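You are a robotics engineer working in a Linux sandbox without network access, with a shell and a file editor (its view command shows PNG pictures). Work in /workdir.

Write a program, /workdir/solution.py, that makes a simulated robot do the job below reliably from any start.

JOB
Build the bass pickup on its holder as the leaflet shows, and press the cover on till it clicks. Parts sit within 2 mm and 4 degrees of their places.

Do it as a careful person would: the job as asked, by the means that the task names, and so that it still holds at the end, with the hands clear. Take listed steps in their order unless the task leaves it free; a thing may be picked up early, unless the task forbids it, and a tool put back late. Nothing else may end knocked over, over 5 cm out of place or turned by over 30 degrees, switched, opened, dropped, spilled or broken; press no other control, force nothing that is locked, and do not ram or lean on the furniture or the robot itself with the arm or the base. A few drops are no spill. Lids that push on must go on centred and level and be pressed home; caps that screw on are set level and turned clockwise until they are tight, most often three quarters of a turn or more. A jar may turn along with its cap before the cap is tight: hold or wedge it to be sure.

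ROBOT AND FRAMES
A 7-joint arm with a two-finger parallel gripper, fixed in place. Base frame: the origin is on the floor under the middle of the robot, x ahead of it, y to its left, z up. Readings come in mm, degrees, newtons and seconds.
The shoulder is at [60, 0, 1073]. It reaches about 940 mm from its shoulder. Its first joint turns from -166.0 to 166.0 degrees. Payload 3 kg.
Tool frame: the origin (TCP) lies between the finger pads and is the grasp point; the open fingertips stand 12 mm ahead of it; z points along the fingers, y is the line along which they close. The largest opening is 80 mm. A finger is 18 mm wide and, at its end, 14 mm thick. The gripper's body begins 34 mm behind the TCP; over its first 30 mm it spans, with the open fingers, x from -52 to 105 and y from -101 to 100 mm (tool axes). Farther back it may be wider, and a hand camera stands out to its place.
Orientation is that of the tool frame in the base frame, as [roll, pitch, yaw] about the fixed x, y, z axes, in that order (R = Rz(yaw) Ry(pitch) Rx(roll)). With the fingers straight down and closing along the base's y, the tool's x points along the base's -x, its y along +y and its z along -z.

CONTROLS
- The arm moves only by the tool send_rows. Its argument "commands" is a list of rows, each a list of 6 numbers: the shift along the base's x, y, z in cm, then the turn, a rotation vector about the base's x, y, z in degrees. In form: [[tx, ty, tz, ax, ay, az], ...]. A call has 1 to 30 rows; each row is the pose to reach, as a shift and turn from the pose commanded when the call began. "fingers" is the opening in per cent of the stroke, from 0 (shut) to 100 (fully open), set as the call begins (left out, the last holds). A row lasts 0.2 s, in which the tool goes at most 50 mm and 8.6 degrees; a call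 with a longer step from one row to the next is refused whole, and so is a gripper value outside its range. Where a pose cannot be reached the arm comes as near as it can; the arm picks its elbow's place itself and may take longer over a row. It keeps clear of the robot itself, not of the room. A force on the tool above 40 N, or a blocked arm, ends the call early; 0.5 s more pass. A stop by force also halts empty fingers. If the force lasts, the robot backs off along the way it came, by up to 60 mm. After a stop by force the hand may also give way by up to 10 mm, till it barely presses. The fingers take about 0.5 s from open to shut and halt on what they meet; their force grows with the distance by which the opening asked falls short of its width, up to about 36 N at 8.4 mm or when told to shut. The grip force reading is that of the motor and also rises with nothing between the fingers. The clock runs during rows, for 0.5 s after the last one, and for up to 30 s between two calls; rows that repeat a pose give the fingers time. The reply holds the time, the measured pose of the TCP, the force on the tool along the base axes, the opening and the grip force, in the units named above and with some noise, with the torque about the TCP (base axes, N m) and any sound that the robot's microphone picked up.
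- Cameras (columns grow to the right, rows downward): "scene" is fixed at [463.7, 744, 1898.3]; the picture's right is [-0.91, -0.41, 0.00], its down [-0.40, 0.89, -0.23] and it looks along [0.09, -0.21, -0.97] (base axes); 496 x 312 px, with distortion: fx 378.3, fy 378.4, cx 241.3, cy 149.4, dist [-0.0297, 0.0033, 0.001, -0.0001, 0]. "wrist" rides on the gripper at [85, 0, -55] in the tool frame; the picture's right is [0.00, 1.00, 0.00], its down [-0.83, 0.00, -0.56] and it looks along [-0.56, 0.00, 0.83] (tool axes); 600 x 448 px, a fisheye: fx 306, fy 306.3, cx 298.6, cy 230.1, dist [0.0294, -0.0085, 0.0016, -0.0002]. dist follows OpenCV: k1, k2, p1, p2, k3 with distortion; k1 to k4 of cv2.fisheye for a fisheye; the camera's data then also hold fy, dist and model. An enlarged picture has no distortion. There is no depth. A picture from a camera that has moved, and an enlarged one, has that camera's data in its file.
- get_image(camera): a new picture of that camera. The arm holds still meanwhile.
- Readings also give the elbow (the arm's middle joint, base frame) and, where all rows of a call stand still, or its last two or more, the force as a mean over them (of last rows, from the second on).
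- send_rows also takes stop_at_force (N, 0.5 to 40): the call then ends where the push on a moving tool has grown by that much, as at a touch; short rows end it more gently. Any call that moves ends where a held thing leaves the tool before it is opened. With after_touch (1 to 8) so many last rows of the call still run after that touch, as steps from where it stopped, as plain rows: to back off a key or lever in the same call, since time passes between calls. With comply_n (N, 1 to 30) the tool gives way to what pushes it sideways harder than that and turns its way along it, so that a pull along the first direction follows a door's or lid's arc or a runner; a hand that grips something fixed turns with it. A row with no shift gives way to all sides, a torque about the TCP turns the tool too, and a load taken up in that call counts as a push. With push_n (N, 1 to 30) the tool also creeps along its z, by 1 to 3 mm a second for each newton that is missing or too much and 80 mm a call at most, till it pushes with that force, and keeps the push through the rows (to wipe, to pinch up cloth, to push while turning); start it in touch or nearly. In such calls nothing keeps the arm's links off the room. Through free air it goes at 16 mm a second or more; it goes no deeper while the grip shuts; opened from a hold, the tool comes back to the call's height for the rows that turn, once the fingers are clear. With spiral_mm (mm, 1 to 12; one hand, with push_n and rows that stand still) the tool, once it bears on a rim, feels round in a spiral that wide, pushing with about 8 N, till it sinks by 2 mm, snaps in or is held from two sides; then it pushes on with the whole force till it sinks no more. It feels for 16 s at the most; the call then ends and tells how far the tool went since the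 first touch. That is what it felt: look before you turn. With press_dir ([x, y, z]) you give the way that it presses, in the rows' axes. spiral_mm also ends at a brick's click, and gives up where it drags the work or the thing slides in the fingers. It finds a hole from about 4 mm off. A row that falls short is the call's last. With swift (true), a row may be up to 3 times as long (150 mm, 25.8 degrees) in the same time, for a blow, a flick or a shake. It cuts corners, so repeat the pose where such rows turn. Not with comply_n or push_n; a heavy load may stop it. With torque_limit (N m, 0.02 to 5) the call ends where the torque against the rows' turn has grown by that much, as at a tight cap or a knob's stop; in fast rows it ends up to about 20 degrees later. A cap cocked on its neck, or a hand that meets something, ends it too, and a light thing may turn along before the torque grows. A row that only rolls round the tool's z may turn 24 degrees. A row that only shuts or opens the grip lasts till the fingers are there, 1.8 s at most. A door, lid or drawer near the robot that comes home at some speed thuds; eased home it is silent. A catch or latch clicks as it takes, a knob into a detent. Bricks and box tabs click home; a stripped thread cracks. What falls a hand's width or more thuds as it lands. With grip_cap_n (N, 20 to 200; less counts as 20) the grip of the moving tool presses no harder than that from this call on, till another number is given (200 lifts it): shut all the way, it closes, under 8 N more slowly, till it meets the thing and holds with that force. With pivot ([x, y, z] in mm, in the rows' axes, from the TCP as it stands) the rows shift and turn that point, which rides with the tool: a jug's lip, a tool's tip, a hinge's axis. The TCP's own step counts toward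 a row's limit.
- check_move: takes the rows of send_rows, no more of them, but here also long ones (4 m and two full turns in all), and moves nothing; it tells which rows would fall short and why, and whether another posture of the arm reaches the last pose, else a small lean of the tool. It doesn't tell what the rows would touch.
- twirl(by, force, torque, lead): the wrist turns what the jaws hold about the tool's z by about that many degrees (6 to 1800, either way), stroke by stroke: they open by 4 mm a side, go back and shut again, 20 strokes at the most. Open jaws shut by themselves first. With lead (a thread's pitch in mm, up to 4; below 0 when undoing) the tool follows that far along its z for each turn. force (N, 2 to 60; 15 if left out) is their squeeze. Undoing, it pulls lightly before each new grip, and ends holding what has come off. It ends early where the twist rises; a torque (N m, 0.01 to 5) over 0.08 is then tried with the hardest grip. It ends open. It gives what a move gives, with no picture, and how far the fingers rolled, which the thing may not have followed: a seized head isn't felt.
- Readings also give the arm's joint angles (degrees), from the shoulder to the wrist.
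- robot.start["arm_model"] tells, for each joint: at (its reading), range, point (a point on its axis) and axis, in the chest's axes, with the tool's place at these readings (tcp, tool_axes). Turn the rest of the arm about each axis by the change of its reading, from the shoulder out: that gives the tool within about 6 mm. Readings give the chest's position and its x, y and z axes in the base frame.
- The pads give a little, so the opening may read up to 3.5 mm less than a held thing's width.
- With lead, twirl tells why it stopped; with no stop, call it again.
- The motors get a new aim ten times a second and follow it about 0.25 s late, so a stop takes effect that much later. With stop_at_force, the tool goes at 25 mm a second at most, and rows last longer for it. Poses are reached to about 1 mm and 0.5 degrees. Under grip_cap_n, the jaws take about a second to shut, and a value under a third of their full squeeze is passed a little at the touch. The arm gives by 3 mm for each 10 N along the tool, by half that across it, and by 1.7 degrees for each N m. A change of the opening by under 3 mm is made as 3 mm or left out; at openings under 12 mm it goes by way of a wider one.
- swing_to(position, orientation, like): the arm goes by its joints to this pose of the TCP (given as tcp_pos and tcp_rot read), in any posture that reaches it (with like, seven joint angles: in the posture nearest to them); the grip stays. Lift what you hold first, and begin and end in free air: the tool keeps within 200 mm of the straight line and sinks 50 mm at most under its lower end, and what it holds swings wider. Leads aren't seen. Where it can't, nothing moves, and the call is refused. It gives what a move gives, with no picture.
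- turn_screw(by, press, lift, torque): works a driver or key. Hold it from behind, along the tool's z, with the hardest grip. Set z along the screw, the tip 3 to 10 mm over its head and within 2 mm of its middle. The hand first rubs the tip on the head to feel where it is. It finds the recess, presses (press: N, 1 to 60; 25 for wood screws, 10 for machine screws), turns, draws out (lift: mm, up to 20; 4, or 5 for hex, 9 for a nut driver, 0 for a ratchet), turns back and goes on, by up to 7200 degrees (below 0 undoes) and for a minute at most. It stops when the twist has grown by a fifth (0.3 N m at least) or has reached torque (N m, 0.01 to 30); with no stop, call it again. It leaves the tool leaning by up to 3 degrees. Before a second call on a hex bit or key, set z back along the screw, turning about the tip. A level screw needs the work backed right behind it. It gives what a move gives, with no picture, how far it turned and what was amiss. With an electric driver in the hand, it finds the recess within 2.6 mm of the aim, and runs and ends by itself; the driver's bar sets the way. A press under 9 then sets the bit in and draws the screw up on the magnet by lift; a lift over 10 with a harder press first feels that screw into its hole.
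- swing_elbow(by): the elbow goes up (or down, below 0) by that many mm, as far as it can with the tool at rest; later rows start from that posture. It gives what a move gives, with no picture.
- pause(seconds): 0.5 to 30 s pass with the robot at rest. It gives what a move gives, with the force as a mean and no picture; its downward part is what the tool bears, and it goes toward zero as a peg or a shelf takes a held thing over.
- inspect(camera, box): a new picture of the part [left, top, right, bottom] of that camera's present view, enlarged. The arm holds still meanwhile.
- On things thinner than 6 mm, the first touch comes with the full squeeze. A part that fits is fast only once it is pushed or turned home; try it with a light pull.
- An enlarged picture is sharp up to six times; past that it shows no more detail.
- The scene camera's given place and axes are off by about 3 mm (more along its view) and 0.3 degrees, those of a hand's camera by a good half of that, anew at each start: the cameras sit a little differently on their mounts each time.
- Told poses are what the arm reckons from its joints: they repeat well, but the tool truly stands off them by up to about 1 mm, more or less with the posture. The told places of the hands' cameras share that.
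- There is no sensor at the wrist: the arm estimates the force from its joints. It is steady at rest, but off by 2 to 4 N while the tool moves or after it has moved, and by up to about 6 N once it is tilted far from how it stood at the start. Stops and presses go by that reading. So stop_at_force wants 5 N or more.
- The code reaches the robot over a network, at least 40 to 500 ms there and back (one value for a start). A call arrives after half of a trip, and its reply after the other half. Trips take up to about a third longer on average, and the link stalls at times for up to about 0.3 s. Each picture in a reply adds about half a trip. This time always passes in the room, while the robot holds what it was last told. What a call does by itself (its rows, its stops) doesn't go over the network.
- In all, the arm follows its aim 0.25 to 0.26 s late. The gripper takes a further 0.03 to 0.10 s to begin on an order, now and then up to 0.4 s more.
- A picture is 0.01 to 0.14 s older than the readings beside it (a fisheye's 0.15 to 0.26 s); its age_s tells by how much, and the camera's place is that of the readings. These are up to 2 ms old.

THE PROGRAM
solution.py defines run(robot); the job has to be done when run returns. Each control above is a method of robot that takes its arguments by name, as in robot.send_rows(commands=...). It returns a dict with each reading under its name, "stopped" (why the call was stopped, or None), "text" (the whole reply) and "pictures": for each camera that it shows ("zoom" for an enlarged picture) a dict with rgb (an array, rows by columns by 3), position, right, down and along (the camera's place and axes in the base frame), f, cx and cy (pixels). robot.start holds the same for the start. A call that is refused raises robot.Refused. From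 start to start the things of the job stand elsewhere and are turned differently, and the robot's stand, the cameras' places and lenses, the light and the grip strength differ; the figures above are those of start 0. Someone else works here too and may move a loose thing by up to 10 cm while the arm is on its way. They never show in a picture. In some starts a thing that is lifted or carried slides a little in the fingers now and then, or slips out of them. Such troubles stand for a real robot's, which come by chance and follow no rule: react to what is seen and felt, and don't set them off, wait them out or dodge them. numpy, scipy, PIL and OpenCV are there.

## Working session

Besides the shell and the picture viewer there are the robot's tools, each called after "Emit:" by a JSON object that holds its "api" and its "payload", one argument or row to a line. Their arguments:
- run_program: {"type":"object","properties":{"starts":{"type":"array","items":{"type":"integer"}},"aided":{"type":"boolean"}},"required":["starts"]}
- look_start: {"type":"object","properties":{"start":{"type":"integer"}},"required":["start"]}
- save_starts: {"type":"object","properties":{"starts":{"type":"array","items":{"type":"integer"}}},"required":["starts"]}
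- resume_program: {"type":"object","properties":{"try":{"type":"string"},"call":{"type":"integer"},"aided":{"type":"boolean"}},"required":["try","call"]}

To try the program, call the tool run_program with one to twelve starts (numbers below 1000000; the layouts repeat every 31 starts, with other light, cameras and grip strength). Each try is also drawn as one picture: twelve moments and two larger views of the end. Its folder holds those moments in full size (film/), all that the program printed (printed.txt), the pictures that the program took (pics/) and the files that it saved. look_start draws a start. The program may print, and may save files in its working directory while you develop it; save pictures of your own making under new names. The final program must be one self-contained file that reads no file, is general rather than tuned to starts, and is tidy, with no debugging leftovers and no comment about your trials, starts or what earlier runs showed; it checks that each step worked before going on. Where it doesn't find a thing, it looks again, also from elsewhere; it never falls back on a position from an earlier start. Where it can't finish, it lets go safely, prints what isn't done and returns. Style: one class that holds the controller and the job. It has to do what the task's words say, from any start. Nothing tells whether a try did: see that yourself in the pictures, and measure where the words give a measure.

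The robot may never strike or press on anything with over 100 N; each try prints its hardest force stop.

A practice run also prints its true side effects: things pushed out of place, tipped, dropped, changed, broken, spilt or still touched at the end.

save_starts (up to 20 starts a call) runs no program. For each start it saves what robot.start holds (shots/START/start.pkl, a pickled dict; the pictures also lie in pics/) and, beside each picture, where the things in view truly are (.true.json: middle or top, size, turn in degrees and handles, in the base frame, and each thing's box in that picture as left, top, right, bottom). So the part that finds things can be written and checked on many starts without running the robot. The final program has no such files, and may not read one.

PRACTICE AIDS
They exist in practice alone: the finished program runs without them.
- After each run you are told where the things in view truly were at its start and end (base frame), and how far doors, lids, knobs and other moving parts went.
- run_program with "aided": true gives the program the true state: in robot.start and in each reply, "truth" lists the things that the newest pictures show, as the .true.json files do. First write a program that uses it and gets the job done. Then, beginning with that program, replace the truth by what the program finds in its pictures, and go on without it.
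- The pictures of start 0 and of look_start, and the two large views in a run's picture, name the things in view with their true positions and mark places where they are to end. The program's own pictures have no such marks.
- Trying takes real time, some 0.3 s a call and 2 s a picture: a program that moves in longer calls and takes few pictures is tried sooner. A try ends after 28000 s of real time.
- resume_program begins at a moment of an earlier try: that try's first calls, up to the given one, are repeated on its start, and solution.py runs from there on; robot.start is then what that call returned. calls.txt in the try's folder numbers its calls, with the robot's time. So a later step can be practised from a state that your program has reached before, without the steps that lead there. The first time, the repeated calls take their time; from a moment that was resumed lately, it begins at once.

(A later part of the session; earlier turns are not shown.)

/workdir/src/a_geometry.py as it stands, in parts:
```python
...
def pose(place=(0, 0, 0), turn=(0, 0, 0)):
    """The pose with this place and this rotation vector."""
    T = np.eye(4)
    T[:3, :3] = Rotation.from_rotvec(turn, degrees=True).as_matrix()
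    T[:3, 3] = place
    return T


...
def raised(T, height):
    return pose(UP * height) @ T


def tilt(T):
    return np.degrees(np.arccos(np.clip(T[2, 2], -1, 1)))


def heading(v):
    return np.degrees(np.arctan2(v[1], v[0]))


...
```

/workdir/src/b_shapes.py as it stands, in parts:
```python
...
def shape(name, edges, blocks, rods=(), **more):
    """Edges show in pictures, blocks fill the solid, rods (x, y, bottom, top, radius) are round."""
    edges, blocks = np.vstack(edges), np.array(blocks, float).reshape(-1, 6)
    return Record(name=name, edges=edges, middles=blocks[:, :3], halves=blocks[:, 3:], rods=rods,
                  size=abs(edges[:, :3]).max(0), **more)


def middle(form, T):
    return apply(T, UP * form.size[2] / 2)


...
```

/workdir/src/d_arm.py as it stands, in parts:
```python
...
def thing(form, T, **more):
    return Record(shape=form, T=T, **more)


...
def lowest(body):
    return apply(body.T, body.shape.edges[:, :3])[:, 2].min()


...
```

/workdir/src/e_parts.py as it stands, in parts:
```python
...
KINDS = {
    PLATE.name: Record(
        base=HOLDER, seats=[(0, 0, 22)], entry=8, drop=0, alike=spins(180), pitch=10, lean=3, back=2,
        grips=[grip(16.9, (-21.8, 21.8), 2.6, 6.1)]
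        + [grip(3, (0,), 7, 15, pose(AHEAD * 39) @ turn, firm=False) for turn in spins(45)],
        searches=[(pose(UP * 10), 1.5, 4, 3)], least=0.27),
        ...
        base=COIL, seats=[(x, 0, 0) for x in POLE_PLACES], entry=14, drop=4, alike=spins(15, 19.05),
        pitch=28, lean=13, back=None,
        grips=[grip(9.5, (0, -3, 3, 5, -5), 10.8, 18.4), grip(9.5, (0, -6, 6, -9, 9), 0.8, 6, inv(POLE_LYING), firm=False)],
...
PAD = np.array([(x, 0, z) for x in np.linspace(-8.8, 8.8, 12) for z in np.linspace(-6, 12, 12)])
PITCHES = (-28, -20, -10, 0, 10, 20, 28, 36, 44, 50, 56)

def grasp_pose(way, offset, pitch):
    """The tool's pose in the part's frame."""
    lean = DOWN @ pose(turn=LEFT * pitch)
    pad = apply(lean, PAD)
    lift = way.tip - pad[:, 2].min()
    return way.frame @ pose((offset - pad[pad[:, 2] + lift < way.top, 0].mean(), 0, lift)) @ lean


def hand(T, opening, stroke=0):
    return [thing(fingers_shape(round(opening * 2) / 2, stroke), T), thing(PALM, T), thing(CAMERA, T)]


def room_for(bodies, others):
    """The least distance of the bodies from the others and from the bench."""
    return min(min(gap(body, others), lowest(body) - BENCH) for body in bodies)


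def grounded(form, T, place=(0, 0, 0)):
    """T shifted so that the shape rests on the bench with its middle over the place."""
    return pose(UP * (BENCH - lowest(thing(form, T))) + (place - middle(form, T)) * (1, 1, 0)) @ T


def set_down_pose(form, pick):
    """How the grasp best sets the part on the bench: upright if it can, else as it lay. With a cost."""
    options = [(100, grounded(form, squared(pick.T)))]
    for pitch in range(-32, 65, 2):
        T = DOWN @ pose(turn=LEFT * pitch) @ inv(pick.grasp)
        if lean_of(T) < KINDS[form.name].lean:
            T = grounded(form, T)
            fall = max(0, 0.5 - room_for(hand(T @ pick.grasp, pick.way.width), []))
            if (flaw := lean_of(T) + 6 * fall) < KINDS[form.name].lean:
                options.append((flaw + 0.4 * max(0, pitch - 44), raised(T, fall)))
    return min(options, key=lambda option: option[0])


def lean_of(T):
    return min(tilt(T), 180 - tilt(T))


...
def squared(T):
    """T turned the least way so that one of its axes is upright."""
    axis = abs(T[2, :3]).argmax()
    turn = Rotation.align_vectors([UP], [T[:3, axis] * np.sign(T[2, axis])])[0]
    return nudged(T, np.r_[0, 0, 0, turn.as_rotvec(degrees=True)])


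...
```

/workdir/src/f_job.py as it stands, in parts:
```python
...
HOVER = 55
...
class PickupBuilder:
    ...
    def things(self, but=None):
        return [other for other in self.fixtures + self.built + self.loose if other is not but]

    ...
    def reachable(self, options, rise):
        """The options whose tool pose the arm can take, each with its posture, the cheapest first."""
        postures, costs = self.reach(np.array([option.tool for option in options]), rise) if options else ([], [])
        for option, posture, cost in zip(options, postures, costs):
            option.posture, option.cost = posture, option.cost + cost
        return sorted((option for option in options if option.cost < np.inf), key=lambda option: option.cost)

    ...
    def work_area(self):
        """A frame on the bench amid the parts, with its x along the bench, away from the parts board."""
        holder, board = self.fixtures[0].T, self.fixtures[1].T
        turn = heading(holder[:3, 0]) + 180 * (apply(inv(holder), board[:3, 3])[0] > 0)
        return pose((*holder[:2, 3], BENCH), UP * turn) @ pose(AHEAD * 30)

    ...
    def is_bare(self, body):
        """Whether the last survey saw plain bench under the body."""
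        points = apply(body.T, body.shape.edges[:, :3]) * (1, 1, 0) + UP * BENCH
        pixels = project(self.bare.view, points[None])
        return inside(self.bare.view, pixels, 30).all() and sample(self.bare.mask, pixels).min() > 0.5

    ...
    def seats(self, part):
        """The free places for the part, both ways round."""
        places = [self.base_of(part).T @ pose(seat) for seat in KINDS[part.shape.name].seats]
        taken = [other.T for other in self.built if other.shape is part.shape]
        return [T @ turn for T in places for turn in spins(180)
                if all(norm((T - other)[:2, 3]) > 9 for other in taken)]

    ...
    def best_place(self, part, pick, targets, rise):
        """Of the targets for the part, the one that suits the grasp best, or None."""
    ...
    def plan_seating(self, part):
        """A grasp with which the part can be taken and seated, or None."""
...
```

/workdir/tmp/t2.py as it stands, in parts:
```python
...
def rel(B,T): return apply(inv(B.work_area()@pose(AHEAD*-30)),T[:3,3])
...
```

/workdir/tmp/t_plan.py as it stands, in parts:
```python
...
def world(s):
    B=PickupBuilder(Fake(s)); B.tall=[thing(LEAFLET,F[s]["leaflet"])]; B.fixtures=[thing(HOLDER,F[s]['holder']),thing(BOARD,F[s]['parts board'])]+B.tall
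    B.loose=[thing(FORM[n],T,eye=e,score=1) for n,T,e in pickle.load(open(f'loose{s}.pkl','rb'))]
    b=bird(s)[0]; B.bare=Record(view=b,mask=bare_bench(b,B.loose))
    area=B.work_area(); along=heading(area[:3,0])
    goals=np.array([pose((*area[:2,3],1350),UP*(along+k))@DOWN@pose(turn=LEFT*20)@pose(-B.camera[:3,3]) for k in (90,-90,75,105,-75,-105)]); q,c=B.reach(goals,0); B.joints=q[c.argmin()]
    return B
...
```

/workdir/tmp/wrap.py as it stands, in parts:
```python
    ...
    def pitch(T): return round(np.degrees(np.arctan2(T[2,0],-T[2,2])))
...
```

```bash
cd /workdir && sed -n 331,800p src/f_job.py
```

```text
                    heappush(queue, (pick.cost, k))
                    break

    def best_place(self, part, pick, targets, rise):
        """Of the targets for the part, the one that suits the grasp best, or None."""
        options = []
        for T in targets:
            room = room_for(hand(raised(T @ pick.grasp, 2), pick.way.width + 6, 6), self.things(but=part))
            if room > 0.5:
                options.append(Record(T=T, tool=T @ pick.grasp, cost=2 / min(room, 2)))
        options = self.reachable(options, rise)
        return min(options, key=lambda place: place.cost + 0.002 * abs(place.posture - pick.posture).sum(),
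                   default=None)

    def best_seat(self, part, pick):
        kind = KINDS[part.shape.name]
        targets = [raised(T, kind.drop) for T in self.seats(part) if pick.way.firm]
        return self.best_place(part, pick, targets, kind.entry + 20 - kind.drop)

    def best_spot(self, part, pick):
        """A free spot on the bench, with room all round for the fingers, to set the part down on."""
        T = set_down_pose(part.shape, pick)[1]
        area, spots = self.work_area() @ pose(UP * -BENCH), []
        for x, y, turn in product(range(-100, 181, 20), range(-100, 101, 20), range(0, 360, 45)):
            body = thing(part.shape, area @ pose((x, y, 0), UP * turn) @ T)
            if self.is_bare(body) and (room := gap(body, self.things(but=part), 30)) > 8:
                spots.append((0.1 * room - 0.005 * norm(body.T[:2, 3] - self.arm.points[0, :2]), len(spots), body))
        for _, _, body in sorted(spots, reverse=True)[:80]:
            place = self.best_place(part, pick, [body.T], HOVER - 15)
            rests = grounded(part.shape, squared(body.T), middle(part.shape, body.T))
            if place and place.cost < 4 and (lean_of(rests) > 45 or self.grasp_cost(part, rests) < 4):
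                place.rests = rests
                return place
        return None

    def grasp_cost(self, part, T):
        """How hard a firm grasp of the part would be if it lay at T."""
        return next((pick.cost for pick in self.picks(thing(part.shape, T), self.things(but=part), firm=True)), 12)

    def plan_seating(self, part):
        """A grasp with which the part can be taken and seated, or None."""
        plans = []
        for pick in islice(self.picks(part, self.things(but=part), firm=True), 60):
            if place := self.best_seat(part, pick):
                plans.append((pick.cost + place.cost, len(plans), pick))
            if len(plans) == 4:
                break
        return min(plans)[2] if plans else None

    def plan_moving(self, part):
        """A grasp with which the part can be set down upright on a free spot, or None."""
        picks = sorted(islice(self.picks(part, self.things(but=part), firm=False), 100),
                       key=lambda pick: pick.cost + 0.1 * set_down_pose(part.shape, pick)[0])
        return next((pick for pick in picks[:6] if self.best_spot(part, pick)), None)

    def plan(self, part):
        return part.shape is ORDER[len(self.built)] and self.plan_seating(part) or self.plan_moving(part)

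    def touches(self, part, offsets, turns, opening):
        """Tool poses that put the fingertips on the part's back, the best first."""
        back, T = KINDS[part.shape.name].back, part.T
        if T[2, 2] < -0.7:
            T = T @ pose(UP * part.shape.size[2], AHEAD * 180)
        options = [Record(tool=T @ pose(AHEAD * offset) @ turn @ grasp_pose(grip(0, (), back, back + 0.5), 0, pitch),
                          cost=0.05 * abs(offset) + 0.02 * abs(pitch))
                   for offset, turn, pitch in product(offsets, turns, PITCHES[3:])]
        return (touch for touch in self.reachable(options, 30)
                if room_for(hand(raised(touch.tool, 2), opening), self.things(but=part)) > 2)

    def plan_drag(self, part):
        """A touch and a pull that bring the part within the hand's reach, or nearer to it."""
        others, pulls = self.things(but=part), []
        touches = list(islice(self.touches(part, np.array([0, -0.35, 0.35, -0.7, 0.7]) * part.shape.size[0],
                                           spins(20), 0), 12))
        least = min(4, gap(thing(part.shape, raised(part.T, 2)), others) - 1)
        for pull in PULLS if touches else ():
            path = [thing(part.shape, pose(pull * share + UP * 2) @ part.T) for share in np.linspace(0.1, 1, 10)]
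            if min(gap(body, others) for body in path) < least or not self.is_bare(path[-1]):
                continue
            if touch := next((touch for touch in touches if self.can_pull(touch, pull, others)), None):
                cost = self.grasp_cost(part, pose(pull) @ part.T) + touch.cost
                pulls.append((cost + 0.02 * norm((path[-1].T - self.fixtures[0].T)[:2, 3]), len(pulls), touch, pull))
        return min(pulls)[2:] if pulls else None

    def can_pull(self, touch, pull, others):
        tools = [pose(pull * share + UP * 2) @ touch.tool for share in np.linspace(0.2, 1, 5)]
        postures, reached = follow(self.arm, [touch.posture] * len(tools), tools)
        return (reached.all() and self.arm_room(postures).min() > 2
                and all(room_for(hand(T, 0), others) > 2 for T in tools))

    def blocker_of(self, part):
        """The loose part that lies on this one or keeps the fingers from it, or None."""
        neighbours = [other for other in self.loose if other is not part]
        if pick := next(self.picks(part, self.fixtures + self.built, firm=False), None):
            bodies = hand(pick.tool, pick.opening, 10)
            return min((other for other in neighbours if gap(other, bodies) < 3),
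                       key=lambda other: gap(other, bodies), default=None)
        return None

    # -------------------------------------------------------- handling

    def examine(self, part):
        """Looks at the part from close by. Returns the view and a grasp, or None for the grasp."""
        pick = self.plan(part)
        self.set_fingers(80)
        for _ in range(3):
            if pick:
                self.travel_beside(pick.posture, raised(pick.tool, HOVER - 15))
            else:
                self.overlook(middle(part.shape, part.T) + UP * 200, range(0, 360, 20))
            view = self.look_at(part, margin=35)
            self.locate(part, [view], rough=True)
            pick = self.plan(part)
            if not pick or abs(pick.posture - self.joints).max() < 25:
                return view, pick
        self.travel_beside(pick.posture, raised(pick.tool, HOVER - 15))
        return self.look_at(part), pick

    def take(self, part, pick, view):
        """Grips the part and lifts it."""
        part.T, part.pick = pick.T, pick
        self.move(raised(pick.tool, HOVER - 15), opening=pick.opening)
        self.move(raised(pick.tool, 24), rest=1)
        self.feel(raised(pick.tool, 2), pace=3)
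        self.locate(part, [view, self.look_at(part)])
        if self.feel(part.T @ pick.grasp) > 2.5:
            raise InterruptedError(f"something keeps the fingers from the {part.shape.name}")
        self.send(np.zeros((1, 6)), opening=0)
        if not max(0.5, pick.way.width - 4) < self.opening < pick.way.width + 1.5:
            self.set_fingers(pick.opening)
            raise InterruptedError(f"the fingers missed the {part.shape.name}")
        offset = step_between(inv(pick.grasp), inv(self.tool) @ part.T)
        part.in_hand = nudged(inv(pick.grasp), offset * (1, 0, 1, 0, 1, 0))
        self.held, self.loose = part, [other for other in self.loose if other is not part]
        self.move(raised(self.aim, 8), pace=4)
        self.move(raised(self.aim, HOVER - 8))

    def let_go(self):
        """Opens the fingers a little, lifts them clear and opens them wide."""
        part, self.held = self.held, None
        part.T = self.tool @ part.in_hand
        self.set_fingers(part.pick.way.width + 6)
        self.move(raised(self.aim, 24), pace=8)
        self.move(raised(self.aim, 16), opening=80, rest=1)

    def put_down(self):
        """Sets the held part down on a free spot of the bench."""
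        part = self.held
        if (place := self.best_spot(part, part.pick)) is None:
            raise RuntimeError(f"there is no free spot for the {part.shape.name}")
        self.travel(place.posture, raised(place.tool, HOVER - 15))
        held = fit_held(part, self.tool, self.look_at(self.bodies_at(self.tool)[-1]))
        part.in_hand = inv(self.tool) @ held.T if held.score > SEEN else part.in_hand
        goal = place.T @ inv(part.in_hand)
        self.move(raised(goal, 10))
        self.feel(raised(goal, -1), force=6)
        self.let_go()
        part.T = place.rests
        self.loose.append(part)

    def drag(self, part, touch, pull):
        """Presses the fingertips lightly on the part and draws it over the bench."""
        self.set_fingers(3)
        self.travel(touch.posture, raised(touch.tool, 30))
        self.move(raised(touch.tool, 8))
        self.feel(raised(touch.tool, -4))
        self.move(raised(self.aim, -3), rest=2)
        self.move(raised(self.aim, np.clip(self.reply["force"][2] - 7, -8, 8) / 4), rest=1)
        self.move(pose(pull) @ self.aim, pace=6)
        self.move(raised(self.aim, 32), pace=8)
        self.viewpoints = cycle(VIEWPOINTS)
        self.survey()

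    def seat(self, place):
        """Carries the held part to its seat and sets it in. Returns whether it sits there."""
        part, kind, base = self.held, KINDS[self.held.shape.name], self.base_of(self.held)
        seat = inv(base.T) @ raised(place.T, -kind.drop)
        self.travel_beside(place.posture, raised(place.tool, kind.entry + 20 - kind.drop))
        side_view = self.sight(base, seat)
        self.move(raised(base.T @ seat, kind.entry + 16) @ inv(part.in_hand))
        for shift in ((0, 0), (0, 0), (0.9, 0), (-0.9, 0), (0, 0.8), (0, -0.8)):
            self.move(raised(base.T @ seat, kind.entry + 4) @ inv(part.in_hand), pace=8)
            self.sight(base, seat, [side_view])
            self.line_up(raised(base.T @ seat @ pose((*shift, 0)), kind.entry + 1.5))
            spare = 4 * (part.shape is COVER)
            if self.feel(raised(self.aim, kind.drop - kind.entry - 2.5), force=8, pace=1.5) < 2.6 + spare:
                self.let_go()
                return self.sits(part, base.T @ seat, spare)
            self.move(raised(self.aim, kind.entry / 2), pace=4)
        self.move(raised(self.aim, 30), pace=8)
        self.put_down()
        return False

    def sits(self, part, seat, spare=0):
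        """Looks whether the part lies in its seat, or at most spare above it, and books it so."""
        part.T, part.eye = seat, apply(self.tool, self.camera[:3, 3])
        result = fit_resting(part, [self.look_at(part, margin=25)], self.built)
        if result.score < SEEN:
            raise InterruptedError(f"the {part.shape.name} is not in its seat")
        ends = np.outer(SIDES, AHEAD * part.shape.size[0]) + UP * part.shape.size[2] / 2
        miss = apply(result.T, ends) - apply(seat, ends)
        good = norm(miss[:, :2], axis=1).max() < 2 and miss[:, 2].max() < 1.8 + spare and tilt(result.T) < 5
        part.T = seat if good and part.shape is POLE else result.T
        (self.built if good else self.loose).append(part)
        return good

    def press_cover(self):
        """Presses on the cover's long edges, beside the pole pieces, harder each time till it clicks."""
        cover = self.built[-1]
        touch = next(self.touches(cover, [0], spins(180), 13), None)
        if touch is None:
            raise RuntimeError("the fingers cannot reach the cover")
        self.set_fingers(13)
        self.travel(touch.posture, raised(touch.tool, 30))
        for force in (27, 34, 34):
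            self.move(raised(touch.tool, 4))
            self.feel(raised(touch.tool, -18), force, pace=1)
            if re.search("heard:.*(snap|click)", self.reply["text"]):
                break
        else:
            raise InterruptedError("the cover did not click")
        self.move(raised(touch.tool, 40), pace=8)

    def advance(self):
        """Seats the next part, or first makes that possible: by moving it, or what is in its way."""
        form = ORDER[len(self.built)]
        if not self.held:
            parts = [part for part in self.loose if part.shape is form]
            if not parts:
                raise InterruptedError(f"the {form.name} was not found")
            part = max(parts, key=lambda part: part.score)
            view, pick = self.examine(part)
            if not pick and (blocker := self.blocker_of(part)):
                part = blocker
                view, pick = self.examine(part)
            if not pick:
                if part.shape is POLE or (move := self.plan_drag(part)) is None:
                    raise InterruptedError(f"the {part.shape.name} cannot be reached")
                return self.drag(part, *move)
            self.take(part, pick, view)
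        place = self.held.shape is form and self.best_seat(self.held, self.held.pick)
        return self.seat(place) if place else self.put_down()

    def recover(self):
        """Lifts the hand clear and, if it is empty, looks over the bench again."""
        self.move(raised(self.aim, max(0, BENCH + 80 - self.aim[2, 3])), pace=10)
        if not self.held:
            self.survey()

    def build(self):
        self.find_fixtures()
        self.survey()
        while len(self.built) < len(ORDER):
            count, self.viewpoints, troubled = len(self.built), cycle(VIEWPOINTS), None
            for _ in range(10):
                try:
                    if troubled:
                        self.recover()
                    troubled = None
                    self.advance()
                except InterruptedError as mishap:
                    print(f"Trying again: {mishap}.")
                    troubled = mishap
                if len(self.built) > count:
                    break
            else:
                raise RuntimeError(troubled or f"the {ORDER[count].name} does not go into its seat")
        self.press_cover()
        self.move(raised(self.aim, 40), opening=80)
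        self.look_at(self.built[-1])


def run(robot):
    PickupBuilder(robot).build()
```

```bash
cd /workdir && cat tmp/wrap.py tmp/show.py tmp/data.py tmp/t_plan.py tmp/t2.py tmp/t3.py; ls runs | tail -20; nproc; free -g
```

```text
# dev wrapper: loads src/*.py, logs calls and views to log.txt / log.pkl
import sys,glob,pickle,time,os,traceback
def load_program():
    G={'__name__':'prog'}
    src=''.join(open(f).read() for f in sorted(glob.glob('/workdir/src/*.py')))
    open('program.py','w').write(src)
    exec(compile(src,'program.py','exec'),G); return G
def run(robot,hook=None):
    G=load_program(); np=G['np']; G['cv2'].setNumThreads(1); B=G['PickupBuilder']; np.set_printoptions(precision=1,suppress=True,linewidth=200)
    log=[]; views=[]; t0=time.time(); me=[]; out=open('log.txt','w'); depth=[0]; calls=[0]
    def P(T): return f"[{T[0,3]:.1f} {T[1,3]:.1f} {T[2,3]:.1f} h{G['heading'](T[:3,0]):.1f} t{G['tilt'](T):.1f}]"
    def say(*a): print(f"{me[0].reply['time_s']:.0f}" if me else '',*a,flush=True,file=out)
    def loud(*a): say('!!',*a); print(f"{me[0].reply['time_s']:.0f}" if me else '',*[str(x)[:110] for x in a])
    G['print']=loud
    def wrap(name,after=None,before=None):
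        if not hasattr(B,name): return
        f=getattr(B,name)
        def g(self,*a,**k):
            me[:]=[self]
            if before: before(self,*a,**k)
            r=f(self,*a,**k)
            if after: after(self,r,*a,**k)
            return r
        setattr(B,name,g)
    def zoomed(s,v,box):
        v.k=len(views); views.append(dict(rgb=v.rgb,T=v.T,f=v.f,centre=v.centre,tool=s.tool,opening=s.opening,time=s.reply['time_s']))
    wrap('zoom',zoomed)
    def fitter(name,get):
        f=G[name]
        def g(*a,**k):
            c=time.process_time(); depth[0]+=1; r=f(*a,**k); depth[0]-=1
            if depth[0]: return r
            form,start,vs,covers,extra=get(*a,**k); ks=[v.k for v in vs]
            log.append(dict(name=form.name,kind=name,views=ks,T=r.T,score=r.score,start=start,covers=[(c_.shape.name,c_.T) for c_ in list(covers)+vs[-1].covers[3:]],**extra))
            d=G['step_between'](start,r.T); R=me[0].tool[:3,:3]; x=G['unit'](np.cross(R[:,1],[0,0,-1])); R=np.array([x,np.cross([0,0,1],x),[0,0,1]])
            say(f' fit#{len(log)-1} {name[4:8]} {form.name[:4]} v{ks} {r.score:.2f} {P(r.T)} d',np.r_[R@d[:3],R@d[3:]],f'{time.process_time()-c:.0f}s'); return r
        G[name]=g
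    fitter('best_fit',lambda form,starts,vs,spread,covers=(),*a,**k:(form,starts[0],vs,covers,{}))
    fitter('fit_resting',lambda part,vs,covers=(),rough=False:(part.shape,part.T,vs,covers,dict(rough=rough,eye=part.eye)))
    fitter('fit_held',lambda part,tool,v:(part.shape,tool@part.in_hand,[v],(),dict(in_hand=part.in_hand,tool=tool)))
    wrap('survey',lambda s,r,*a,**k: (say('survey v%d'%(len(views)-4),' '.join(f"{p.shape.name[:4]}{P(p.T)}{p.score:.2f}" for p in s.loose)),state(s,'survey')))
    wrap('find_fixtures',lambda s,r: say('fixtures',[P(p.T) for p in s.fixtures],s.camera[:3,3]))
    def noted(s,reply,aim=None,touching=False):
        if aim is None: return
        calls[0]+=1
        extra=[l for l in reply['text'].splitlines() if any(w in l.lower() for w in ('heard',))]
        if reply['stopped'] or extra: say('  stop' if reply['stopped'] else '  snd',np.array(reply['tcp_pos']),'F',np.array(reply['force']),'w',reply['grip_width'],(reply['stopped'] or '')[11:].split(';')[0][:70],*extra)
    wrap('note',None,noted)
    wrap('swing',lambda s,r,q,T=None: say('  swing',P(s.aim),q.round().astype(int),'off',(s.joints-q).round()[[0,2]],'room',s.arm_room([q,s.joints]).round()))
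    wrap('feel',lambda s,r,goal,*a,**k: say('  feel left %.1f'%r,'F',np.array(s.reply['force'])))
    def lined(s,r,goal): say('  lined',G['step_between'](goal,s.tool@s.held.in_hand).round(2).tolist(),'calls',calls[0]-lined.n)
    wrap('line_up',lined,lambda s,g: setattr(lined,'n',calls[0]))
    def pitch(T): return round(np.degrees(np.arctan2(T[2,0],-T[2,2])))
    states=[]
    def state(s,what):
        rec=lambda L:[(p.shape.name,p.T,getattr(p,'eye',None)) for p in L]
        states.append(dict(what=what,time=s.reply['time_s'],joints=s.joints,fixtures=rec(s.fixtures),built=rec(s.built),loose=rec(s.loose)))
    wrap('plan',lambda s,r,part,*a,**k: (state(s,'plan'),say(f'plan st{len(states)-1}',part.shape.name,r and (P(r.tool),'w',r.way.width,'p',pitch(r.tool),round(float(r.cost),1),r.opening))))
    wrap('take',lambda s,r,part,pick,v: say('TOOK',part.shape.name,'w',s.opening))
    wrap('sits',lambda s,r,part,*a: say('SITS',part.shape.name,r) if r else loud('not seated',part.shape.name))
    wrap('put_down',None,lambda s: loud('put_down',s.held.shape.name))
    wrap('drag',None,lambda s,part,touch,pull: loud('drag',part.shape.name,pull,'p',pitch(touch.tool)))
    def sent(s,r,steps,*a,**k):
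        room=s.arm_room(s.joints)[0]
        if room<30 or G['norm'](G['step_between'](s.aim,s.tool)[:3])>3: say('   sent',np.array(steps[-1],float)[:3],'err',G['step_between'](s.aim,s.tool)[:3],'q',s.joints.round().astype(int),'room %.0f'%room,'F',np.array(s.reply['force']))
    wrap('send',sent)
    if hook: hook(G,B,wrap,say,P)
    try: G['run'](robot)
    except Exception: traceback.print_exc(file=out); print(traceback.format_exc()[-300:])
    finally:
        pickle.dump(dict(log=log,views=views,states=states,start={k:v for k,v in robot.start.items()}),open('log.pkl','wb'))
        loud(f'built {len(me[0].built)} real {time.time()-t0:.0f}s cpu {time.process_time():.0f}s views {len(views)}')
# show.py run ncols scale fit... (vN = plain view)
from data import *
FORM={f.name:f for f in (PLATE,MAGNET,COIL,POLE,COVER,HOLDER,BOARD,LEAFLET)}
def loadrun(r):
    d=pickle.load(open(glob.glob(f'/workdir/runs/{r}/log.pkl')[0],'rb'))
    def view(k):
        v=d['views'][k]; V=make_view(v['rgb'],v['T'],v['f'],v['centre'],hand(v['tool'],v['opening'])[:2]); V.tool=v['tool']; V.opening=v['opening']; return V
    return d,view
def label(im,t): cv2.putText(im,t,(5,20),0,.6,(0,0,255),2); return im
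if __name__=='__main__':
    d,view=loadrun(sys.argv[1]); sc=float(sys.argv[3]); ims=[]
    for a in sys.argv[4:]:
        if a[0]=='v': ims.append(label(draw(view(int(a[1:])),[],sc),a)); continue
        im=None
        for n,col in zip(a.split('+'),[(255,0,255),(0,255,0),(255,255,0)]):
            f=d['log'][int(n)]; v=view(f['views'][-1])
            im=draw(v,[(FORM[f['name']],f['T'])],sc,im,col,[thing(FORM[n_],T) for n_,T in f['covers']])
        ims.append(label(im,a))
    montage(ims,int(sys.argv[2]))
import sys,pickle,glob,json,time,os
sys.path.insert(0,'/workdir/tmp')
for f in sorted(glob.glob('/workdir/src/[a-f]_*.py')): exec(compile(open(f).read(),f,'exec'))
from truths import truths
NAMES={'pickup baseplate':'baseplate','bar magnet':'magnet','wound coil':'coil','pole piece':'pole piece','pickup cover':'cover','leaflet':'leaflet','pickup parts board':'parts board'}
def toview(z):
    T=np.eye(4); T[:3,:3]=Rotation.from_matrix(np.array([z['right'],z['down'],z['along']]).T).as_matrix(); T[:3,3]=z['position']
    return make_view(z['rgb'],T,z['f'],(z['cx'],z['cy']))
_T=truths()
def load(s):
    L=pickle.load(open(glob.glob(f'/workdir/runs/01[123]_start{s}/log.pkl')[0],'rb')); T=list(_T[s])
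    for l in L:
        for t in l[2]['truth'] or []:
            if 'size' in t and not any(u['name']==t['name'] and norm(np.subtract(u['centre'],t['centre']))<5 for u in T): T.append(t)
    return L,[dict(t,name=NAMES[t['name']]) for t in T if t['name'] in NAMES]
def draw(v,items,sc=1,im=None,col=(255,0,255),covers=()):
    if im is None: im=cv2.resize(np.clip(v.rgb,0,255).astype('u1')[:,:,::-1],None,fx=sc,fy=sc,interpolation=cv2.INTER_CUBIC if sc>1 else cv2.INTER_AREA)
    for m,T in items:
        P,D=outline(m,T,v,covers); uv=(project(v,P)+.5)*sc-.5
        for u in uv: cv2.circle(im,(int(u[0]*16),int(u[1]*16)),11,col,-1,cv2.LINE_AA,4)
    return im
def montage(ims,nc,out='/workdir/tmp/a.png'):
    H=max(i.shape[0] for i in ims);W=max(i.shape[1] for i in ims)
    ims=[cv2.copyMakeBorder(i,0,H-i.shape[0],0,W-i.shape[1],0) for i in ims]
    while len(ims)%nc: ims.append(ims[0]*0)
    cv2.imwrite(out,np.vstack([np.hstack(ims[i:i+nc]) for i in range(0,len(ims),nc)]))
from data import *
from t_off import Fake,F,Pool
from t_parts import bird
FORM={f.name:f for f in (PLATE,MAGNET,COIL,POLE,COVER)}
def world(s):
    B=PickupBuilder(Fake(s)); B.tall=[thing(LEAFLET,F[s]["leaflet"])]; B.fixtures=[thing(HOLDER,F[s]['holder']),thing(BOARD,F[s]['parts board'])]+B.tall
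    B.loose=[thing(FORM[n],T,eye=e,score=1) for n,T,e in pickle.load(open(f'loose{s}.pkl','rb'))]
    b=bird(s)[0]; B.bare=Record(view=b,mask=bare_bench(b,B.loose))
    area=B.work_area(); along=heading(area[:3,0])
    goals=np.array([pose((*area[:2,3],1350),UP*(along+k))@DOWN@pose(turn=LEFT*20)@pose(-B.camera[:3,3]) for k in (90,-90,75,105,-75,-105)]); q,c=B.reach(goals,0); B.joints=q[c.argmin()]
    return B
def route(B,q):
    try: n=len(B.route(q))
    except InterruptedError: n='X'
    B.joints=q; return n
def pitch(pick): return round(np.degrees(np.arctan2(pick.tool[2,0],-pick.tool[2,2])))
def one(s):
    B=world(s); o=f'{s}'; t=time.process_time()
    for form in ORDER:
        part=[p for p in B.loose if p.shape is form][0]; kind=KINDS[form.name]; T=B.seats(part)[0]
        for k in range(4):
            p=part; pick=B.plan(p)
            if not pick and (bl:=B.blocker_of(p)): p=bl; pick=B.plan(p); o+=f' |{form.name[:3]} blocked by {p.shape.name[:3]}'
            if not pick:
                mv=p.shape is not POLE and B.plan_drag(p)
                if not mv: o+=f' |{form.name[:3]} NONE'; break
                B.opening=3; o+=f' |{form.name[:3]} drag{norm(mv[1]):.0f} p{pitch(mv[0])} c{mv[0].cost:.1f} n{route(B,mv[0].posture)}'; p.T=pose(mv[1])@p.T; continue
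            B.opening=80; n1=route(B,pick.posture); p.pick=pick; B.loose=[x for x in B.loose if x is not p]
            pl=p is part and B.best_seat(p,pick); sp=pl or B.best_spot(p,pick)
            B.held=p; p.in_hand=inv(pick.grasp); B.opening=pick.way.width
            if not sp: o+=' NOSPOT'; B.held=None; break
            n2=route(B,sp.posture); B.held=None
            if not pl or n1 not in(1,2) or n2 not in(1,2) or pick.cost>3.5: o+=f" |{form.name[:3]} {'' if pl else 'move w%g lean%.0f '%(pick.way.width,lean_of(sp.T))}p{pitch(pick)} c{pick.cost:.1f} n{n1}{n2}"
            if pl: T=raised(pl.T,-kind.drop); break
            p.T=sp.rests; B.loose.append(p)
        B.loose=[x for x in B.loose if x is not part]
        part.T=T; B.built.append(part)
    if not next(B.touches(B.built[-1],[0],spins(180),13),None): o+=' NOPRESS'
    return o+f' {time.process_time()-t:.0f}s'
if __name__=='__main__':
    for o in Pool(2).imap(one,list(map(int,sys.argv[1:])) or [k for k in range(31) if k!=13]): print(o,flush=True)
from t_plan import *
np.set_printoptions(precision=0,suppress=True,linewidth=200)
def built(B,n):
    for form in ORDER[:n]:
        p=[p for p in B.loose if p.shape is form][0]; p.T=B.seats(p)[0]; B.built.append(p); B.loose=[x for x in B.loose if x is not p]
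def rel(B,T): return apply(inv(B.work_area()@pose(AHEAD*-30)),T[:3,3])
def one(a):
    s,n=a; B=world(s); built(B,n); p=[p for p in B.loose if p.shape is ORDER[n]][0]; A=B.work_area()@pose(AHEAD*-30); o=f'{s} {p.shape.name} at {rel(B,p.T)} hd {heading((inv(A)@p.T)[:3,0]):.0f} leaflet {rel(B,B.fixtures[2].T)} shoulder {rel(B,pose(B.arm.points[0]))}\n'
    T0=p.T.copy()
    for y in range(125,-126,-25):
        o+=f'{y:5d} '
        for x in range(-25,276,25):
            p.T=T0.copy(); p.T[:2,3]=apply(A,np.array([x,y,0]))[:2]
            if gap(p,B.things(but=p))<1: o+='  ##'; continue
            c=B.grasp_cost(p,p.T); t=next(B.touches(p,[0],spins(30),0),None)
            o+=' '+(' ' if B.is_bare(p) else 'x')+(f'{min(c,9):.0f}' if c!=12 else '.')+('t' if t else ' ')
        o+='\n'
    return o
if __name__=='__main__': print('\n'.join(Pool(2).map(one,[(6,7),(19,2),(27,7),(25,2)])))
from t2 import *
B=world(20); built(B,3); p=[p for p in B.loose if p.shape is POLE and tilt(p.T)>45][0]; A=B.work_area()
p.T=grounded(POLE,p.T,apply(A,np.array([90,0,0])))
P=list(B.picks(p,B.things(but=p),False)); S=sorted([(set_down_pose(POLE,k),k) for k in P],key=lambda x:x[0][0])
for (c,T),k in S[:12]:
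    tool=T@k.grasp; print('pick p',pitch(k),'cost %.1f'%k.cost,'flaw %.1f'%c,'lean %.0f'%lean_of(T),'place p',pitch(Record(tool=tool)),'tcp z %.1f'%tool[2,3],'pole in hand',apply(inv(k.grasp),UP*9.5))
(c,T),k=S[0]
G=np.array([A@pose(UP*-BENCH)@pose((90,0,0),UP*t)@T@k.grasp for t in range(0,360,30)]); q,c=B.reach(G,40); print(np.c_[q,c*10])
012_start21
013_start22
013_start23
013_start24
013_start25
013_start26
013_start27
013_start28
013_start29
013_start30
014_start10
015_start21
015_start3
016_start3
017_start11
017_start17
017_start21
017_start3
018_start11
018_start7
2
               total        used        free      shared  buff/cache   available
Mem:               3           0           3           0           0           3
Swap:              0           0           0
```

```bash
cd /workdir/tmp && time python t3.py; cat m1.py; cat t_off.py | head -30
```

```text
pick p 20 cost 1.6 flaw 100.0 lean 90 place p 20 tcp z 915.0 pole in hand [-3. -0. 10.]
pick p 28 cost 1.6 flaw 100.0 lean 90 place p 28 tcp z 915.5 pole in hand [-10.  -0.   7.]
pick p 28 cost 1.7 flaw 100.0 lean 90 place p 28 tcp z 915.5 pole in hand [-13.  -0.   5.]
pick p 20 cost 1.8 flaw 100.0 lean 90 place p 20 tcp z 915.0 pole in hand [-9. -0.  8.]
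pick p 20 cost 1.9 flaw 100.0 lean 90 place p 20 tcp z 915.0 pole in hand [-12.  -0.   7.]
pick p 10 cost 2.0 flaw 100.0 lean 90 place p 10 tcp z 914.1 pole in hand [-1. -0.  9.]
pick p 20 cost 2.1 flaw 100.0 lean 90 place p 20 tcp z 915.0 pole in hand [ 2. -0. 12.]
pick p 10 cost 2.1 flaw 100.0 lean 90 place p 10 tcp z 914.1 pole in hand [ 5. -0. 10.]
pick p 10 cost 2.2 flaw 100.0 lean 90 place p 10 tcp z 914.1 pole in hand [ 8. -0. 11.]
pick p -10 cost 2.2 flaw 100.0 lean 90 place p -10 tcp z 914.1 pole in hand [ 1. -0.  9.]
pick p 10 cost 2.2 flaw 100.0 lean 90 place p 10 tcp z 914.1 pole in hand [-7. -0.  8.]
pick p 0 cost 2.3 flaw 100.0 lean 90 place p 0 tcp z 912.8 pole in hand [ 0. -0.  8.]
[[  73.   49.  -40.   78.   16.   50. -130.   14.]
 [  59.   40.  -20.   86.    6.   38. -157.   14.]
 [  41.   37.    0.   88.    4.   35. -190.   15.]
 [  40.   39.    0.   83.   18.   43.  130.   inf]
 [  77.   72.  -78.   69.   89.   89.   82.   12.]
 [  37.   54.    0.   54.   20.   78.   74.   inf]
 [  37.   69.    0.   30.   15.  100.   50.   inf]
 [  39.   69.    0.   30.    8.  107.   23.   inf]
 [  42.   70.    0.   30.   -2.  108.   -6.   inf]
 [  45.   69.    0.   30.  -11.  105.  -35.   inf]
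 [  46.   68.    0.   30.  -18.   95.  -62.   inf]
 [  76.   62.  -55.   63.   28.   70. -105.   14.]]
from t_parts import *
ims=[]
for s in map(int,sys.argv[1:]):
    b,V,T=bird(s); im=cv2.resize(np.clip(b.rgb,0,255).astype('u1')[:,:,::-1],None,fx=.6,fy=.6,interpolation=cv2.INTER_AREA)[30:-30]
    im=np.ascontiguousarray(im); cv2.putText(im,str(s),(5,25),0,.9,(0,0,255),2); ims.append(im)
montage(ims,2)
from data import *
from multiprocessing import Pool
cv2.setNumThreads(1)
F=pickle.load(open('fix.pkl','rb'))
class Fake:
    Refused=RuntimeError
    def __init__(s,k): s.start=pickle.load(open(f'/workdir/shots/{k}/start.pkl','rb'))
def builder(s):
    from t_parts import bird
    B=PickupBuilder(Fake(s)); B.tall=[thing(LEAFLET,F[s]['leaflet'])]; B.fixtures=[thing(HOLDER,F[s]['holder']),thing(BOARD,F[s]['parts board'])]+B.tall
    b,V,T=bird(s)
    if b is None: return None,T
    b.covers=B.tall
    B.loose=find_parts(b,B.todo,B.fixtures,[apply(B.fixtures[0].T,LEFT*k*47) for k in SIDES]); return B,T
def one(s):
    t=time.time(); B,T=builder(s)
    if B is None: return ''
    o=f'{s} {time.time()-t:.0f}s'
    for p in B.loose:
        m=middle(p.shape,p.T); c=[x for x in T if x['name']==p.shape.name and norm(m[:2]-x['centre'][:2])<12]
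        o+=f" {p.shape.name[:3]}{'_' if tilt(p.T)>45 else ''}:{p.score*100:.0f}"+(('' if norm(m-c[0]['centre'])<3.5 else str((m-c[0]['centre']).round().astype(int))) if c else '?')
    pickle.dump([(p.shape.name,p.T,p.eye) for p in B.loose],open(f'/workdir/tmp/loose{s}.pkl','wb'))
    return o
if __name__=='__main__': print('\n'.join(Pool(2).map(one,list(map(int,sys.argv[1:])) or range(31))))
real	0m1.507s
user	0m1.549s
sys	0m0.156s
```

View /workdir/start0/pics/000_scene.png

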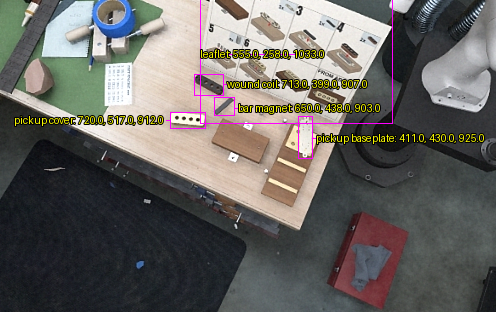

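```bash
cd /workdir/tmp && python m1.py 6 8 20 27 && python - <<'E'
from t2 import *
for s in (6,8,20,27):
    B=world(s); A=B.work_area()@pose(AHEAD*-30)
    print(s,'shoulder',rel(B,pose(B.arm.points[0])),'leaflet',rel(B,B.fixtures[2].T),[ (rel(B,p.T),round(tilt(p.T)),round(heading((inv(A)@p.T)[:3,2])) if tilt(p.T)>45 else '') for p in B.loose if p.shape is POLE])
print(B.arm.limits)
E
```

```text
6 shoulder [-357. -610.  173.] leaflet [  -7. -157.    0.] [(array([-43.,  96.,  -0.]), 0, ''), (array([-56., -57.,  -0.]), 0, ''), (array([-157.,  -91.,   -0.]), 0, ''), (array([ 98., 164.,  -0.]), 0, '')]
8 shoulder [-409. -565.  173.] leaflet [  -9. -155.    0.] [(array([-128.,  -18.,    9.]), 0, ''), (array([-173., -120.,   -0.]), 0, ''), (array([-170.,  -27.,    9.]), 0, ''), (array([-92., -22.,   5.]), 90, 0)]
20 shoulder [-457. -510.  173.] leaflet [ -10. -155.   -0.] [(array([ -91., -102.,   -0.]), 0, ''), (array([-53., -52.,  -0.]), 0, ''), (array([176., -14.,  -0.]), 0, ''), (array([-81., -69.,   5.]), 90, 168)]
27 shoulder [-459. -512.  173.] leaflet [ -12. -158.    0.] [(array([-117., -134.,   -0.]), 0, ''), (array([-135.,   42.,    9.]), 0, ''), (array([81., 19., -0.]), 0, ''), (array([-120.,   79.,    5.]), 90, 25)]
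[[-164.  164.]
 [ -99.   99.]
 [-164.  164.]
 [   6.  174.]
 [-164.  164.]
 [ -33.  179.]
 [-209.  119.]]
```

View /workdir/tmp/a.png

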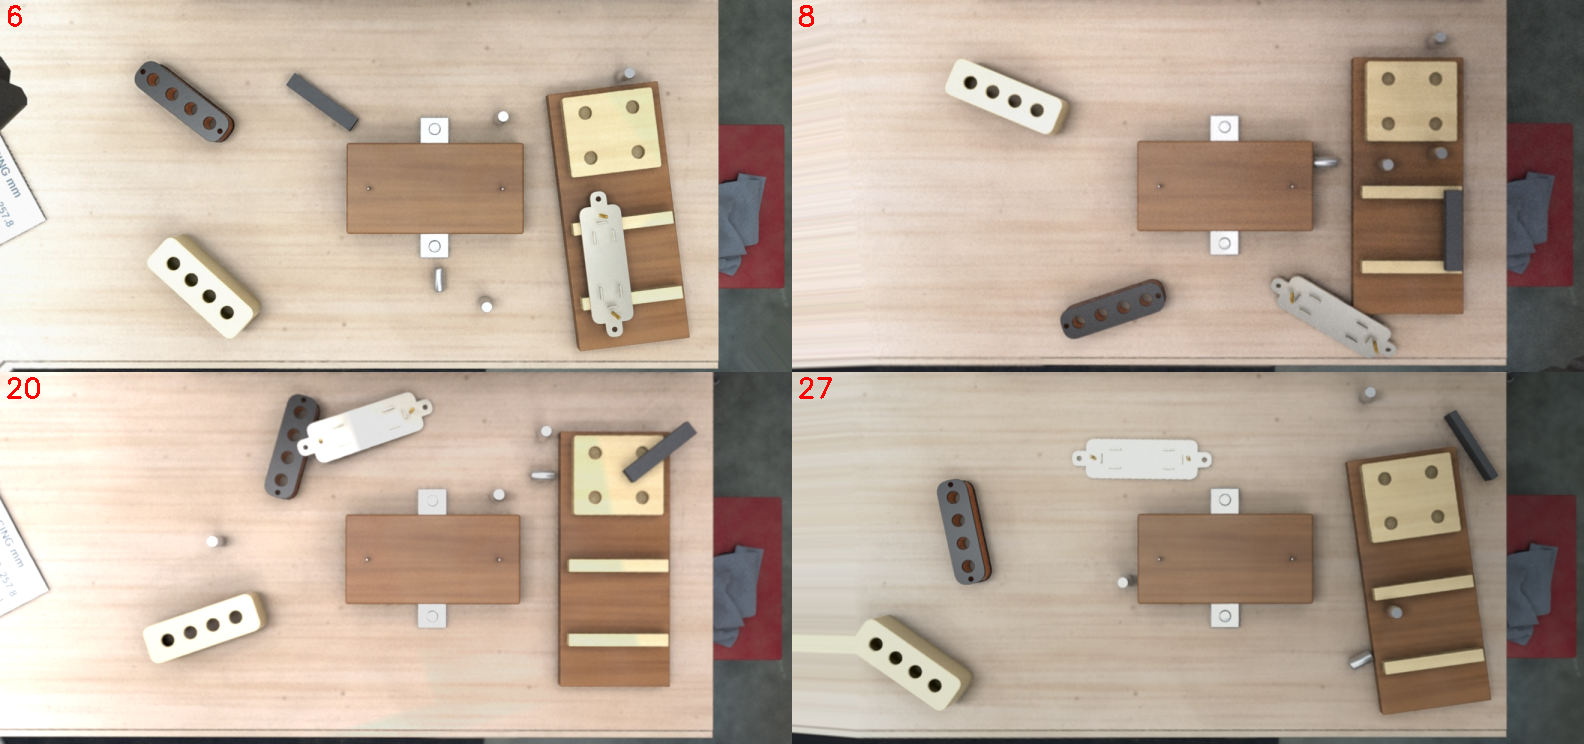

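```bash
cd /workdir && cp -r src tmp/src_ctx4 && python - <<'E'
import re
p='src/f_job.py'; s=open(p).read()
a=s.index('    def best_place(self'); b=s.index('    def plan_seating(self')
s=s[:a]+'''    def placings(self, part, pick, targets, rise):
        """The targets (pose, cost) at which the grasp can let go of the part, the best first."""
        others = self.things(but=part)
        places = self.reachable([Record(T=T, tool=T @ pick.grasp, cost=cost) for T, cost in targets], rise)
        for place in places:
            place.room = room_for(hand(raised(place.tool, 2), pick.way.width + 6, 6), others)
            if place.room > 0.5:
                place.cost += 2 / min(place.room, 2) + 0.002 * abs(place.posture - pick.posture).sum()
                yield place

    def best_seat(self, part, pick):
        kind = KINDS[part.shape.name]
        targets = [(raised(T, kind.drop), 0) for T in self.seats(part) if pick.way.firm]
        return min(self.placings(part, pick, targets, kind.entry + 20 - kind.drop),
                   key=lambda place: place.cost, default=None)

    def best_spot(self, part, pick):
        """A free spot on the bench to set the part down on, from where it can be taken well."""
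        T = set_down_pose(part.shape, pick)[1]
        area, others, targets = self.work_area() @ pose(UP * -BENCH), self.things(but=part), []
        for x, y, turn in product(range(-100, 181, 28), range(-100, 101, 25), range(0, 360, 40)):
            body = thing(part.shape, area @ pose((x, y, 0), UP * turn) @ T)
            if self.is_bare(body) and (room := gap(body, others, 30)) > 8:
                targets.append((body.T, 0.005 * self.range_of(body.T) - 0.1 * room))
        places = (place for place in self.placings(part, pick, targets, HOVER - 15) if place.room > 2)
        for place in islice(places, 40):
            place.rests = grounded(part.shape, squared(place.T), middle(part.shape, place.T))
            if self.grasp_cost(part, place.rests) < 4:
                return place
        return None

    def range_of(self, T):
        return norm(T[:2, 3] - self.arm.points[0, :2])

    def grasp_cost(self, part, T):
        """How hard it would be to grasp the part at T: firmly if it is upright, else so as to right it."""
        upright = lean_of(T) < 45
        picks = self.picks(thing(part.shape, T), self.things(but=part), firm=upright)
        return next((pick.cost for pick in picks if upright or set_down_pose(part.shape, pick)[0] < 100), 12)

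'''+s[b:]
s=s.replace('''        return next((pick for pick in picks[:6] if self.best_spot(part, pick)), None)''','''        return next((pick for pick in picks[:3] + picks[3::12] if self.best_spot(part, pick)), None)''')
open(p,'w').write(s)
p='src/e_parts.py'; s=open(p).read()
s=s.replace("range(-32, 65, 2)","range(-40, 65, 2)").replace("PITCHES = (-28, -20, -10, 0, 10, 20, 28, 36, 44, 50, 56)","PITCHES = (-28, -20, -10, 0, 10, 20, 28, 36, 43, 48, 55)").replace("pitch=28, lean=13","pitch=28, lean=14")
open(p,'w').write(s)
E
cd tmp && time python t3.py && time python t_plan.py 8 20 27 28
```

```text
pick p 20 cost 1.6 flaw 100.0 lean 90 place p 20 tcp z 915.0 pole in hand [-3. -0. 10.]
pick p 28 cost 1.6 flaw 100.0 lean 90 place p 28 tcp z 915.5 pole in hand [-10.  -0.   7.]
pick p 28 cost 1.7 flaw 100.0 lean 90 place p 28 tcp z 915.5 pole in hand [-13.  -0.   5.]
pick p 20 cost 1.8 flaw 100.0 lean 90 place p 20 tcp z 915.0 pole in hand [-9. -0.  8.]
pick p 20 cost 1.9 flaw 100.0 lean 90 place p 20 tcp z 915.0 pole in hand [-12.  -0.   7.]
pick p 10 cost 2.0 flaw 100.0 lean 90 place p 10 tcp z 914.1 pole in hand [-1. -0.  9.]
pick p 20 cost 2.1 flaw 100.0 lean 90 place p 20 tcp z 915.0 pole in hand [ 2. -0. 12.]
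pick p 10 cost 2.1 flaw 100.0 lean 90 place p 10 tcp z 914.1 pole in hand [ 5. -0. 10.]
pick p 10 cost 2.2 flaw 100.0 lean 90 place p 10 tcp z 914.1 pole in hand [ 8. -0. 11.]
pick p -10 cost 2.2 flaw 100.0 lean 90 place p -10 tcp z 914.1 pole in hand [ 1. -0.  9.]
pick p 10 cost 2.2 flaw 100.0 lean 90 place p 10 tcp z 914.1 pole in hand [-7. -0.  8.]
pick p 0 cost 2.3 flaw 100.0 lean 90 place p 0 tcp z 912.8 pole in hand [ 0. -0.  8.]
[[  73.   49.  -40.   78.   16.   50. -130.   14.]
 [  59.   40.  -20.   86.    6.   38. -157.   14.]
 [  41.   37.    0.   88.    4.   35. -190.   15.]
 [  40.   39.    0.   83.   18.   43.  130.   inf]
 [  77.   72.  -78.   69.   89.   89.   82.   12.]
 [  37.   54.    0.   54.   20.   78.   74.   inf]
 [  37.   69.    0.   30.   15.  100.   50.   inf]
 [  39.   69.    0.   30.    8.  107.   23.   inf]
 [  42.   70.    0.   30.   -2.  108.   -6.   inf]
 [  45.   69.    0.   30.  -11.  105.  -35.   inf]
 [  46.   68.    0.   30.  -18.   95.  -62.   inf]
 [  76.   62.  -55.   63.   28.   70. -105.   14.]]
8 |pol move w9.5 lean8 p-28 c3.2 n12 25s
20 |bas move w3 lean0 p10 c0.8 n11 |pol move w9.5 lean90 p28 c0.6 n11 |pol move w9.5 lean14 p-20 c3.6 n22 36s
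27 |mag move w64 lean0 p20 c0.7 n11 |coi drag90 p36 c2.2 n2 |pol move w9.5 lean90 p28 c0.9 n22 |pol move w9.5 lean14 p-20 c3.0 n22 |cov NONE 53s
28 |mag move w64 lean34 p-10 c6.1 n12 20s
real	0m1.666s
user	0m1.592s
sys	0m0.218s

real	1m19.889s
user	2m17.546s
sys	0m0.764s
```

```bash
cd /workdir/tmp && python - <<'E'
from t2 import *
way=KINDS[POLE.name].grips[1]
T=grounded(POLE,POLE_LYING)
print(way.frame, (T@way.frame))
for p in (-34,-32,-28,-24,-20,40,43,46,48,50):
    o=f'{p:4d} '
    for off in (-12,-9,-6,-3,0,3,6,9,12):
        g=grasp_pose(way,off,p); pick=Record(T=T,grasp=g,way=way)
        c,S=set_down_pose(POLE,pick)
        o+=f'| {off}: '+(f'l{lean_of(S):.0f} p{pitch(Record(tool=S@g))} f{lowest(thing(POLE,S))-BENCH:.1f}' if c<100 else '-')
    print(o,'pick room',[round(lowest(b)-BENCH,1) for b in hand(T@g,15)])
E
```

```text
[[ 0. -0. -1.  5.]
 [ 0.  1.  0.  0.]
 [ 1.  0.  0.  9.]
 [ 0.  0.  0.  1.]] [[  1.   0.   0.  -0.]
 [  0.   1.   0.   0.]
 [  0.   0.   1. 900.]
 [  0.   0.   0.   1.]]
 -34 | -12: -| -9: -| -6: -| -3: -| 0: -| 3: l6 p50 f0.1| 6: l4 p52 f0.0| 9: l2 p54 f-0.0| 12: l0 p56 f0.0 pick room [np.float64(0.8), np.float64(32.9), np.float64(3.1)]
 -32 | -12: -| -9: -| -6: -| -3: -| 0: -| 3: l8 p50 f-0.0| 6: l6 p52 f0.0| 9: l4 p54 f0.0| 12: l2 p56 f0.0 pick room [np.float64(0.8), np.float64(34.2), np.float64(6.9)]
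 -28 | -12: -| -9: -| -6: -| -3: -| 0: -| 3: l12 p50 f0.0| 6: l10 p52 f-0.0| 9: l8 p54 f0.0| 12: l6 p56 f0.0 pick room [np.float64(0.8), np.float64(36.5), np.float64(14.5)]
 -24 | -12: -| -9: -| -6: -| -3: -| 0: -| 3: -| 6: -| 9: l12 p54 f-0.0| 12: l10 p56 f0.0 pick room [np.float64(0.8), np.float64(38.7), np.float64(22.0)]
 -20 | -12: -| -9: -| -6: -| -3: -| 0: -| 3: -| 6: -| 9: l14 p56 f0.0| 12: l12 p58 f0.0 pick room [np.float64(0.8), np.float64(40.8), np.float64(29.5)]
  40 | -12: l10 p-40 f0.0| -9: l12 p-38 f0.0| -6: -| -3: -| 0: -| 3: -| 6: -| 9: -| 12: - pick room [np.float64(0.8), np.float64(13.8), np.float64(86.8)]
  43 | -12: l7 p-40 f0.0| -9: l9 p-38 f-0.0| -6: l11 p-36 f0.0| -3: l11 p-36 f0.0| 0: -| 3: -| 6: -| 9: -| 12: - pick room [np.float64(0.8), np.float64(10.2), np.float64(85.2)]
  46 | -12: l4 p-40 f0.0| -9: l6 p-38 f-0.0| -6: l8 p-36 f-0.0| -3: l8 p-36 f0.0| 0: -| 3: -| 6: -| 9: -| 12: - pick room [np.float64(0.8), np.float64(6.5), np.float64(83.4)]
  48 | -12: l2 p-40 f0.0| -9: l4 p-38 f0.0| -6: l6 p-36 f-0.0| -3: l6 p-36 f0.0| 0: l12 p-30 f0.1| 3: -| 6: -| 9: -| 12: - pick room [np.float64(0.8), np.float64(4.0), np.float64(82.1)]
  50 | -12: l0 p-40 f0.0| -9: l2 p-38 f0.0| -6: l4 p-36 f0.0| -3: l4 p-36 f0.1| 0: l10 p-30 f0.2| 3: -| 6: -| 9: -| 12: - pick room [np.float64(0.8), np.float64(1.5), np.float64(80.6)]
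```

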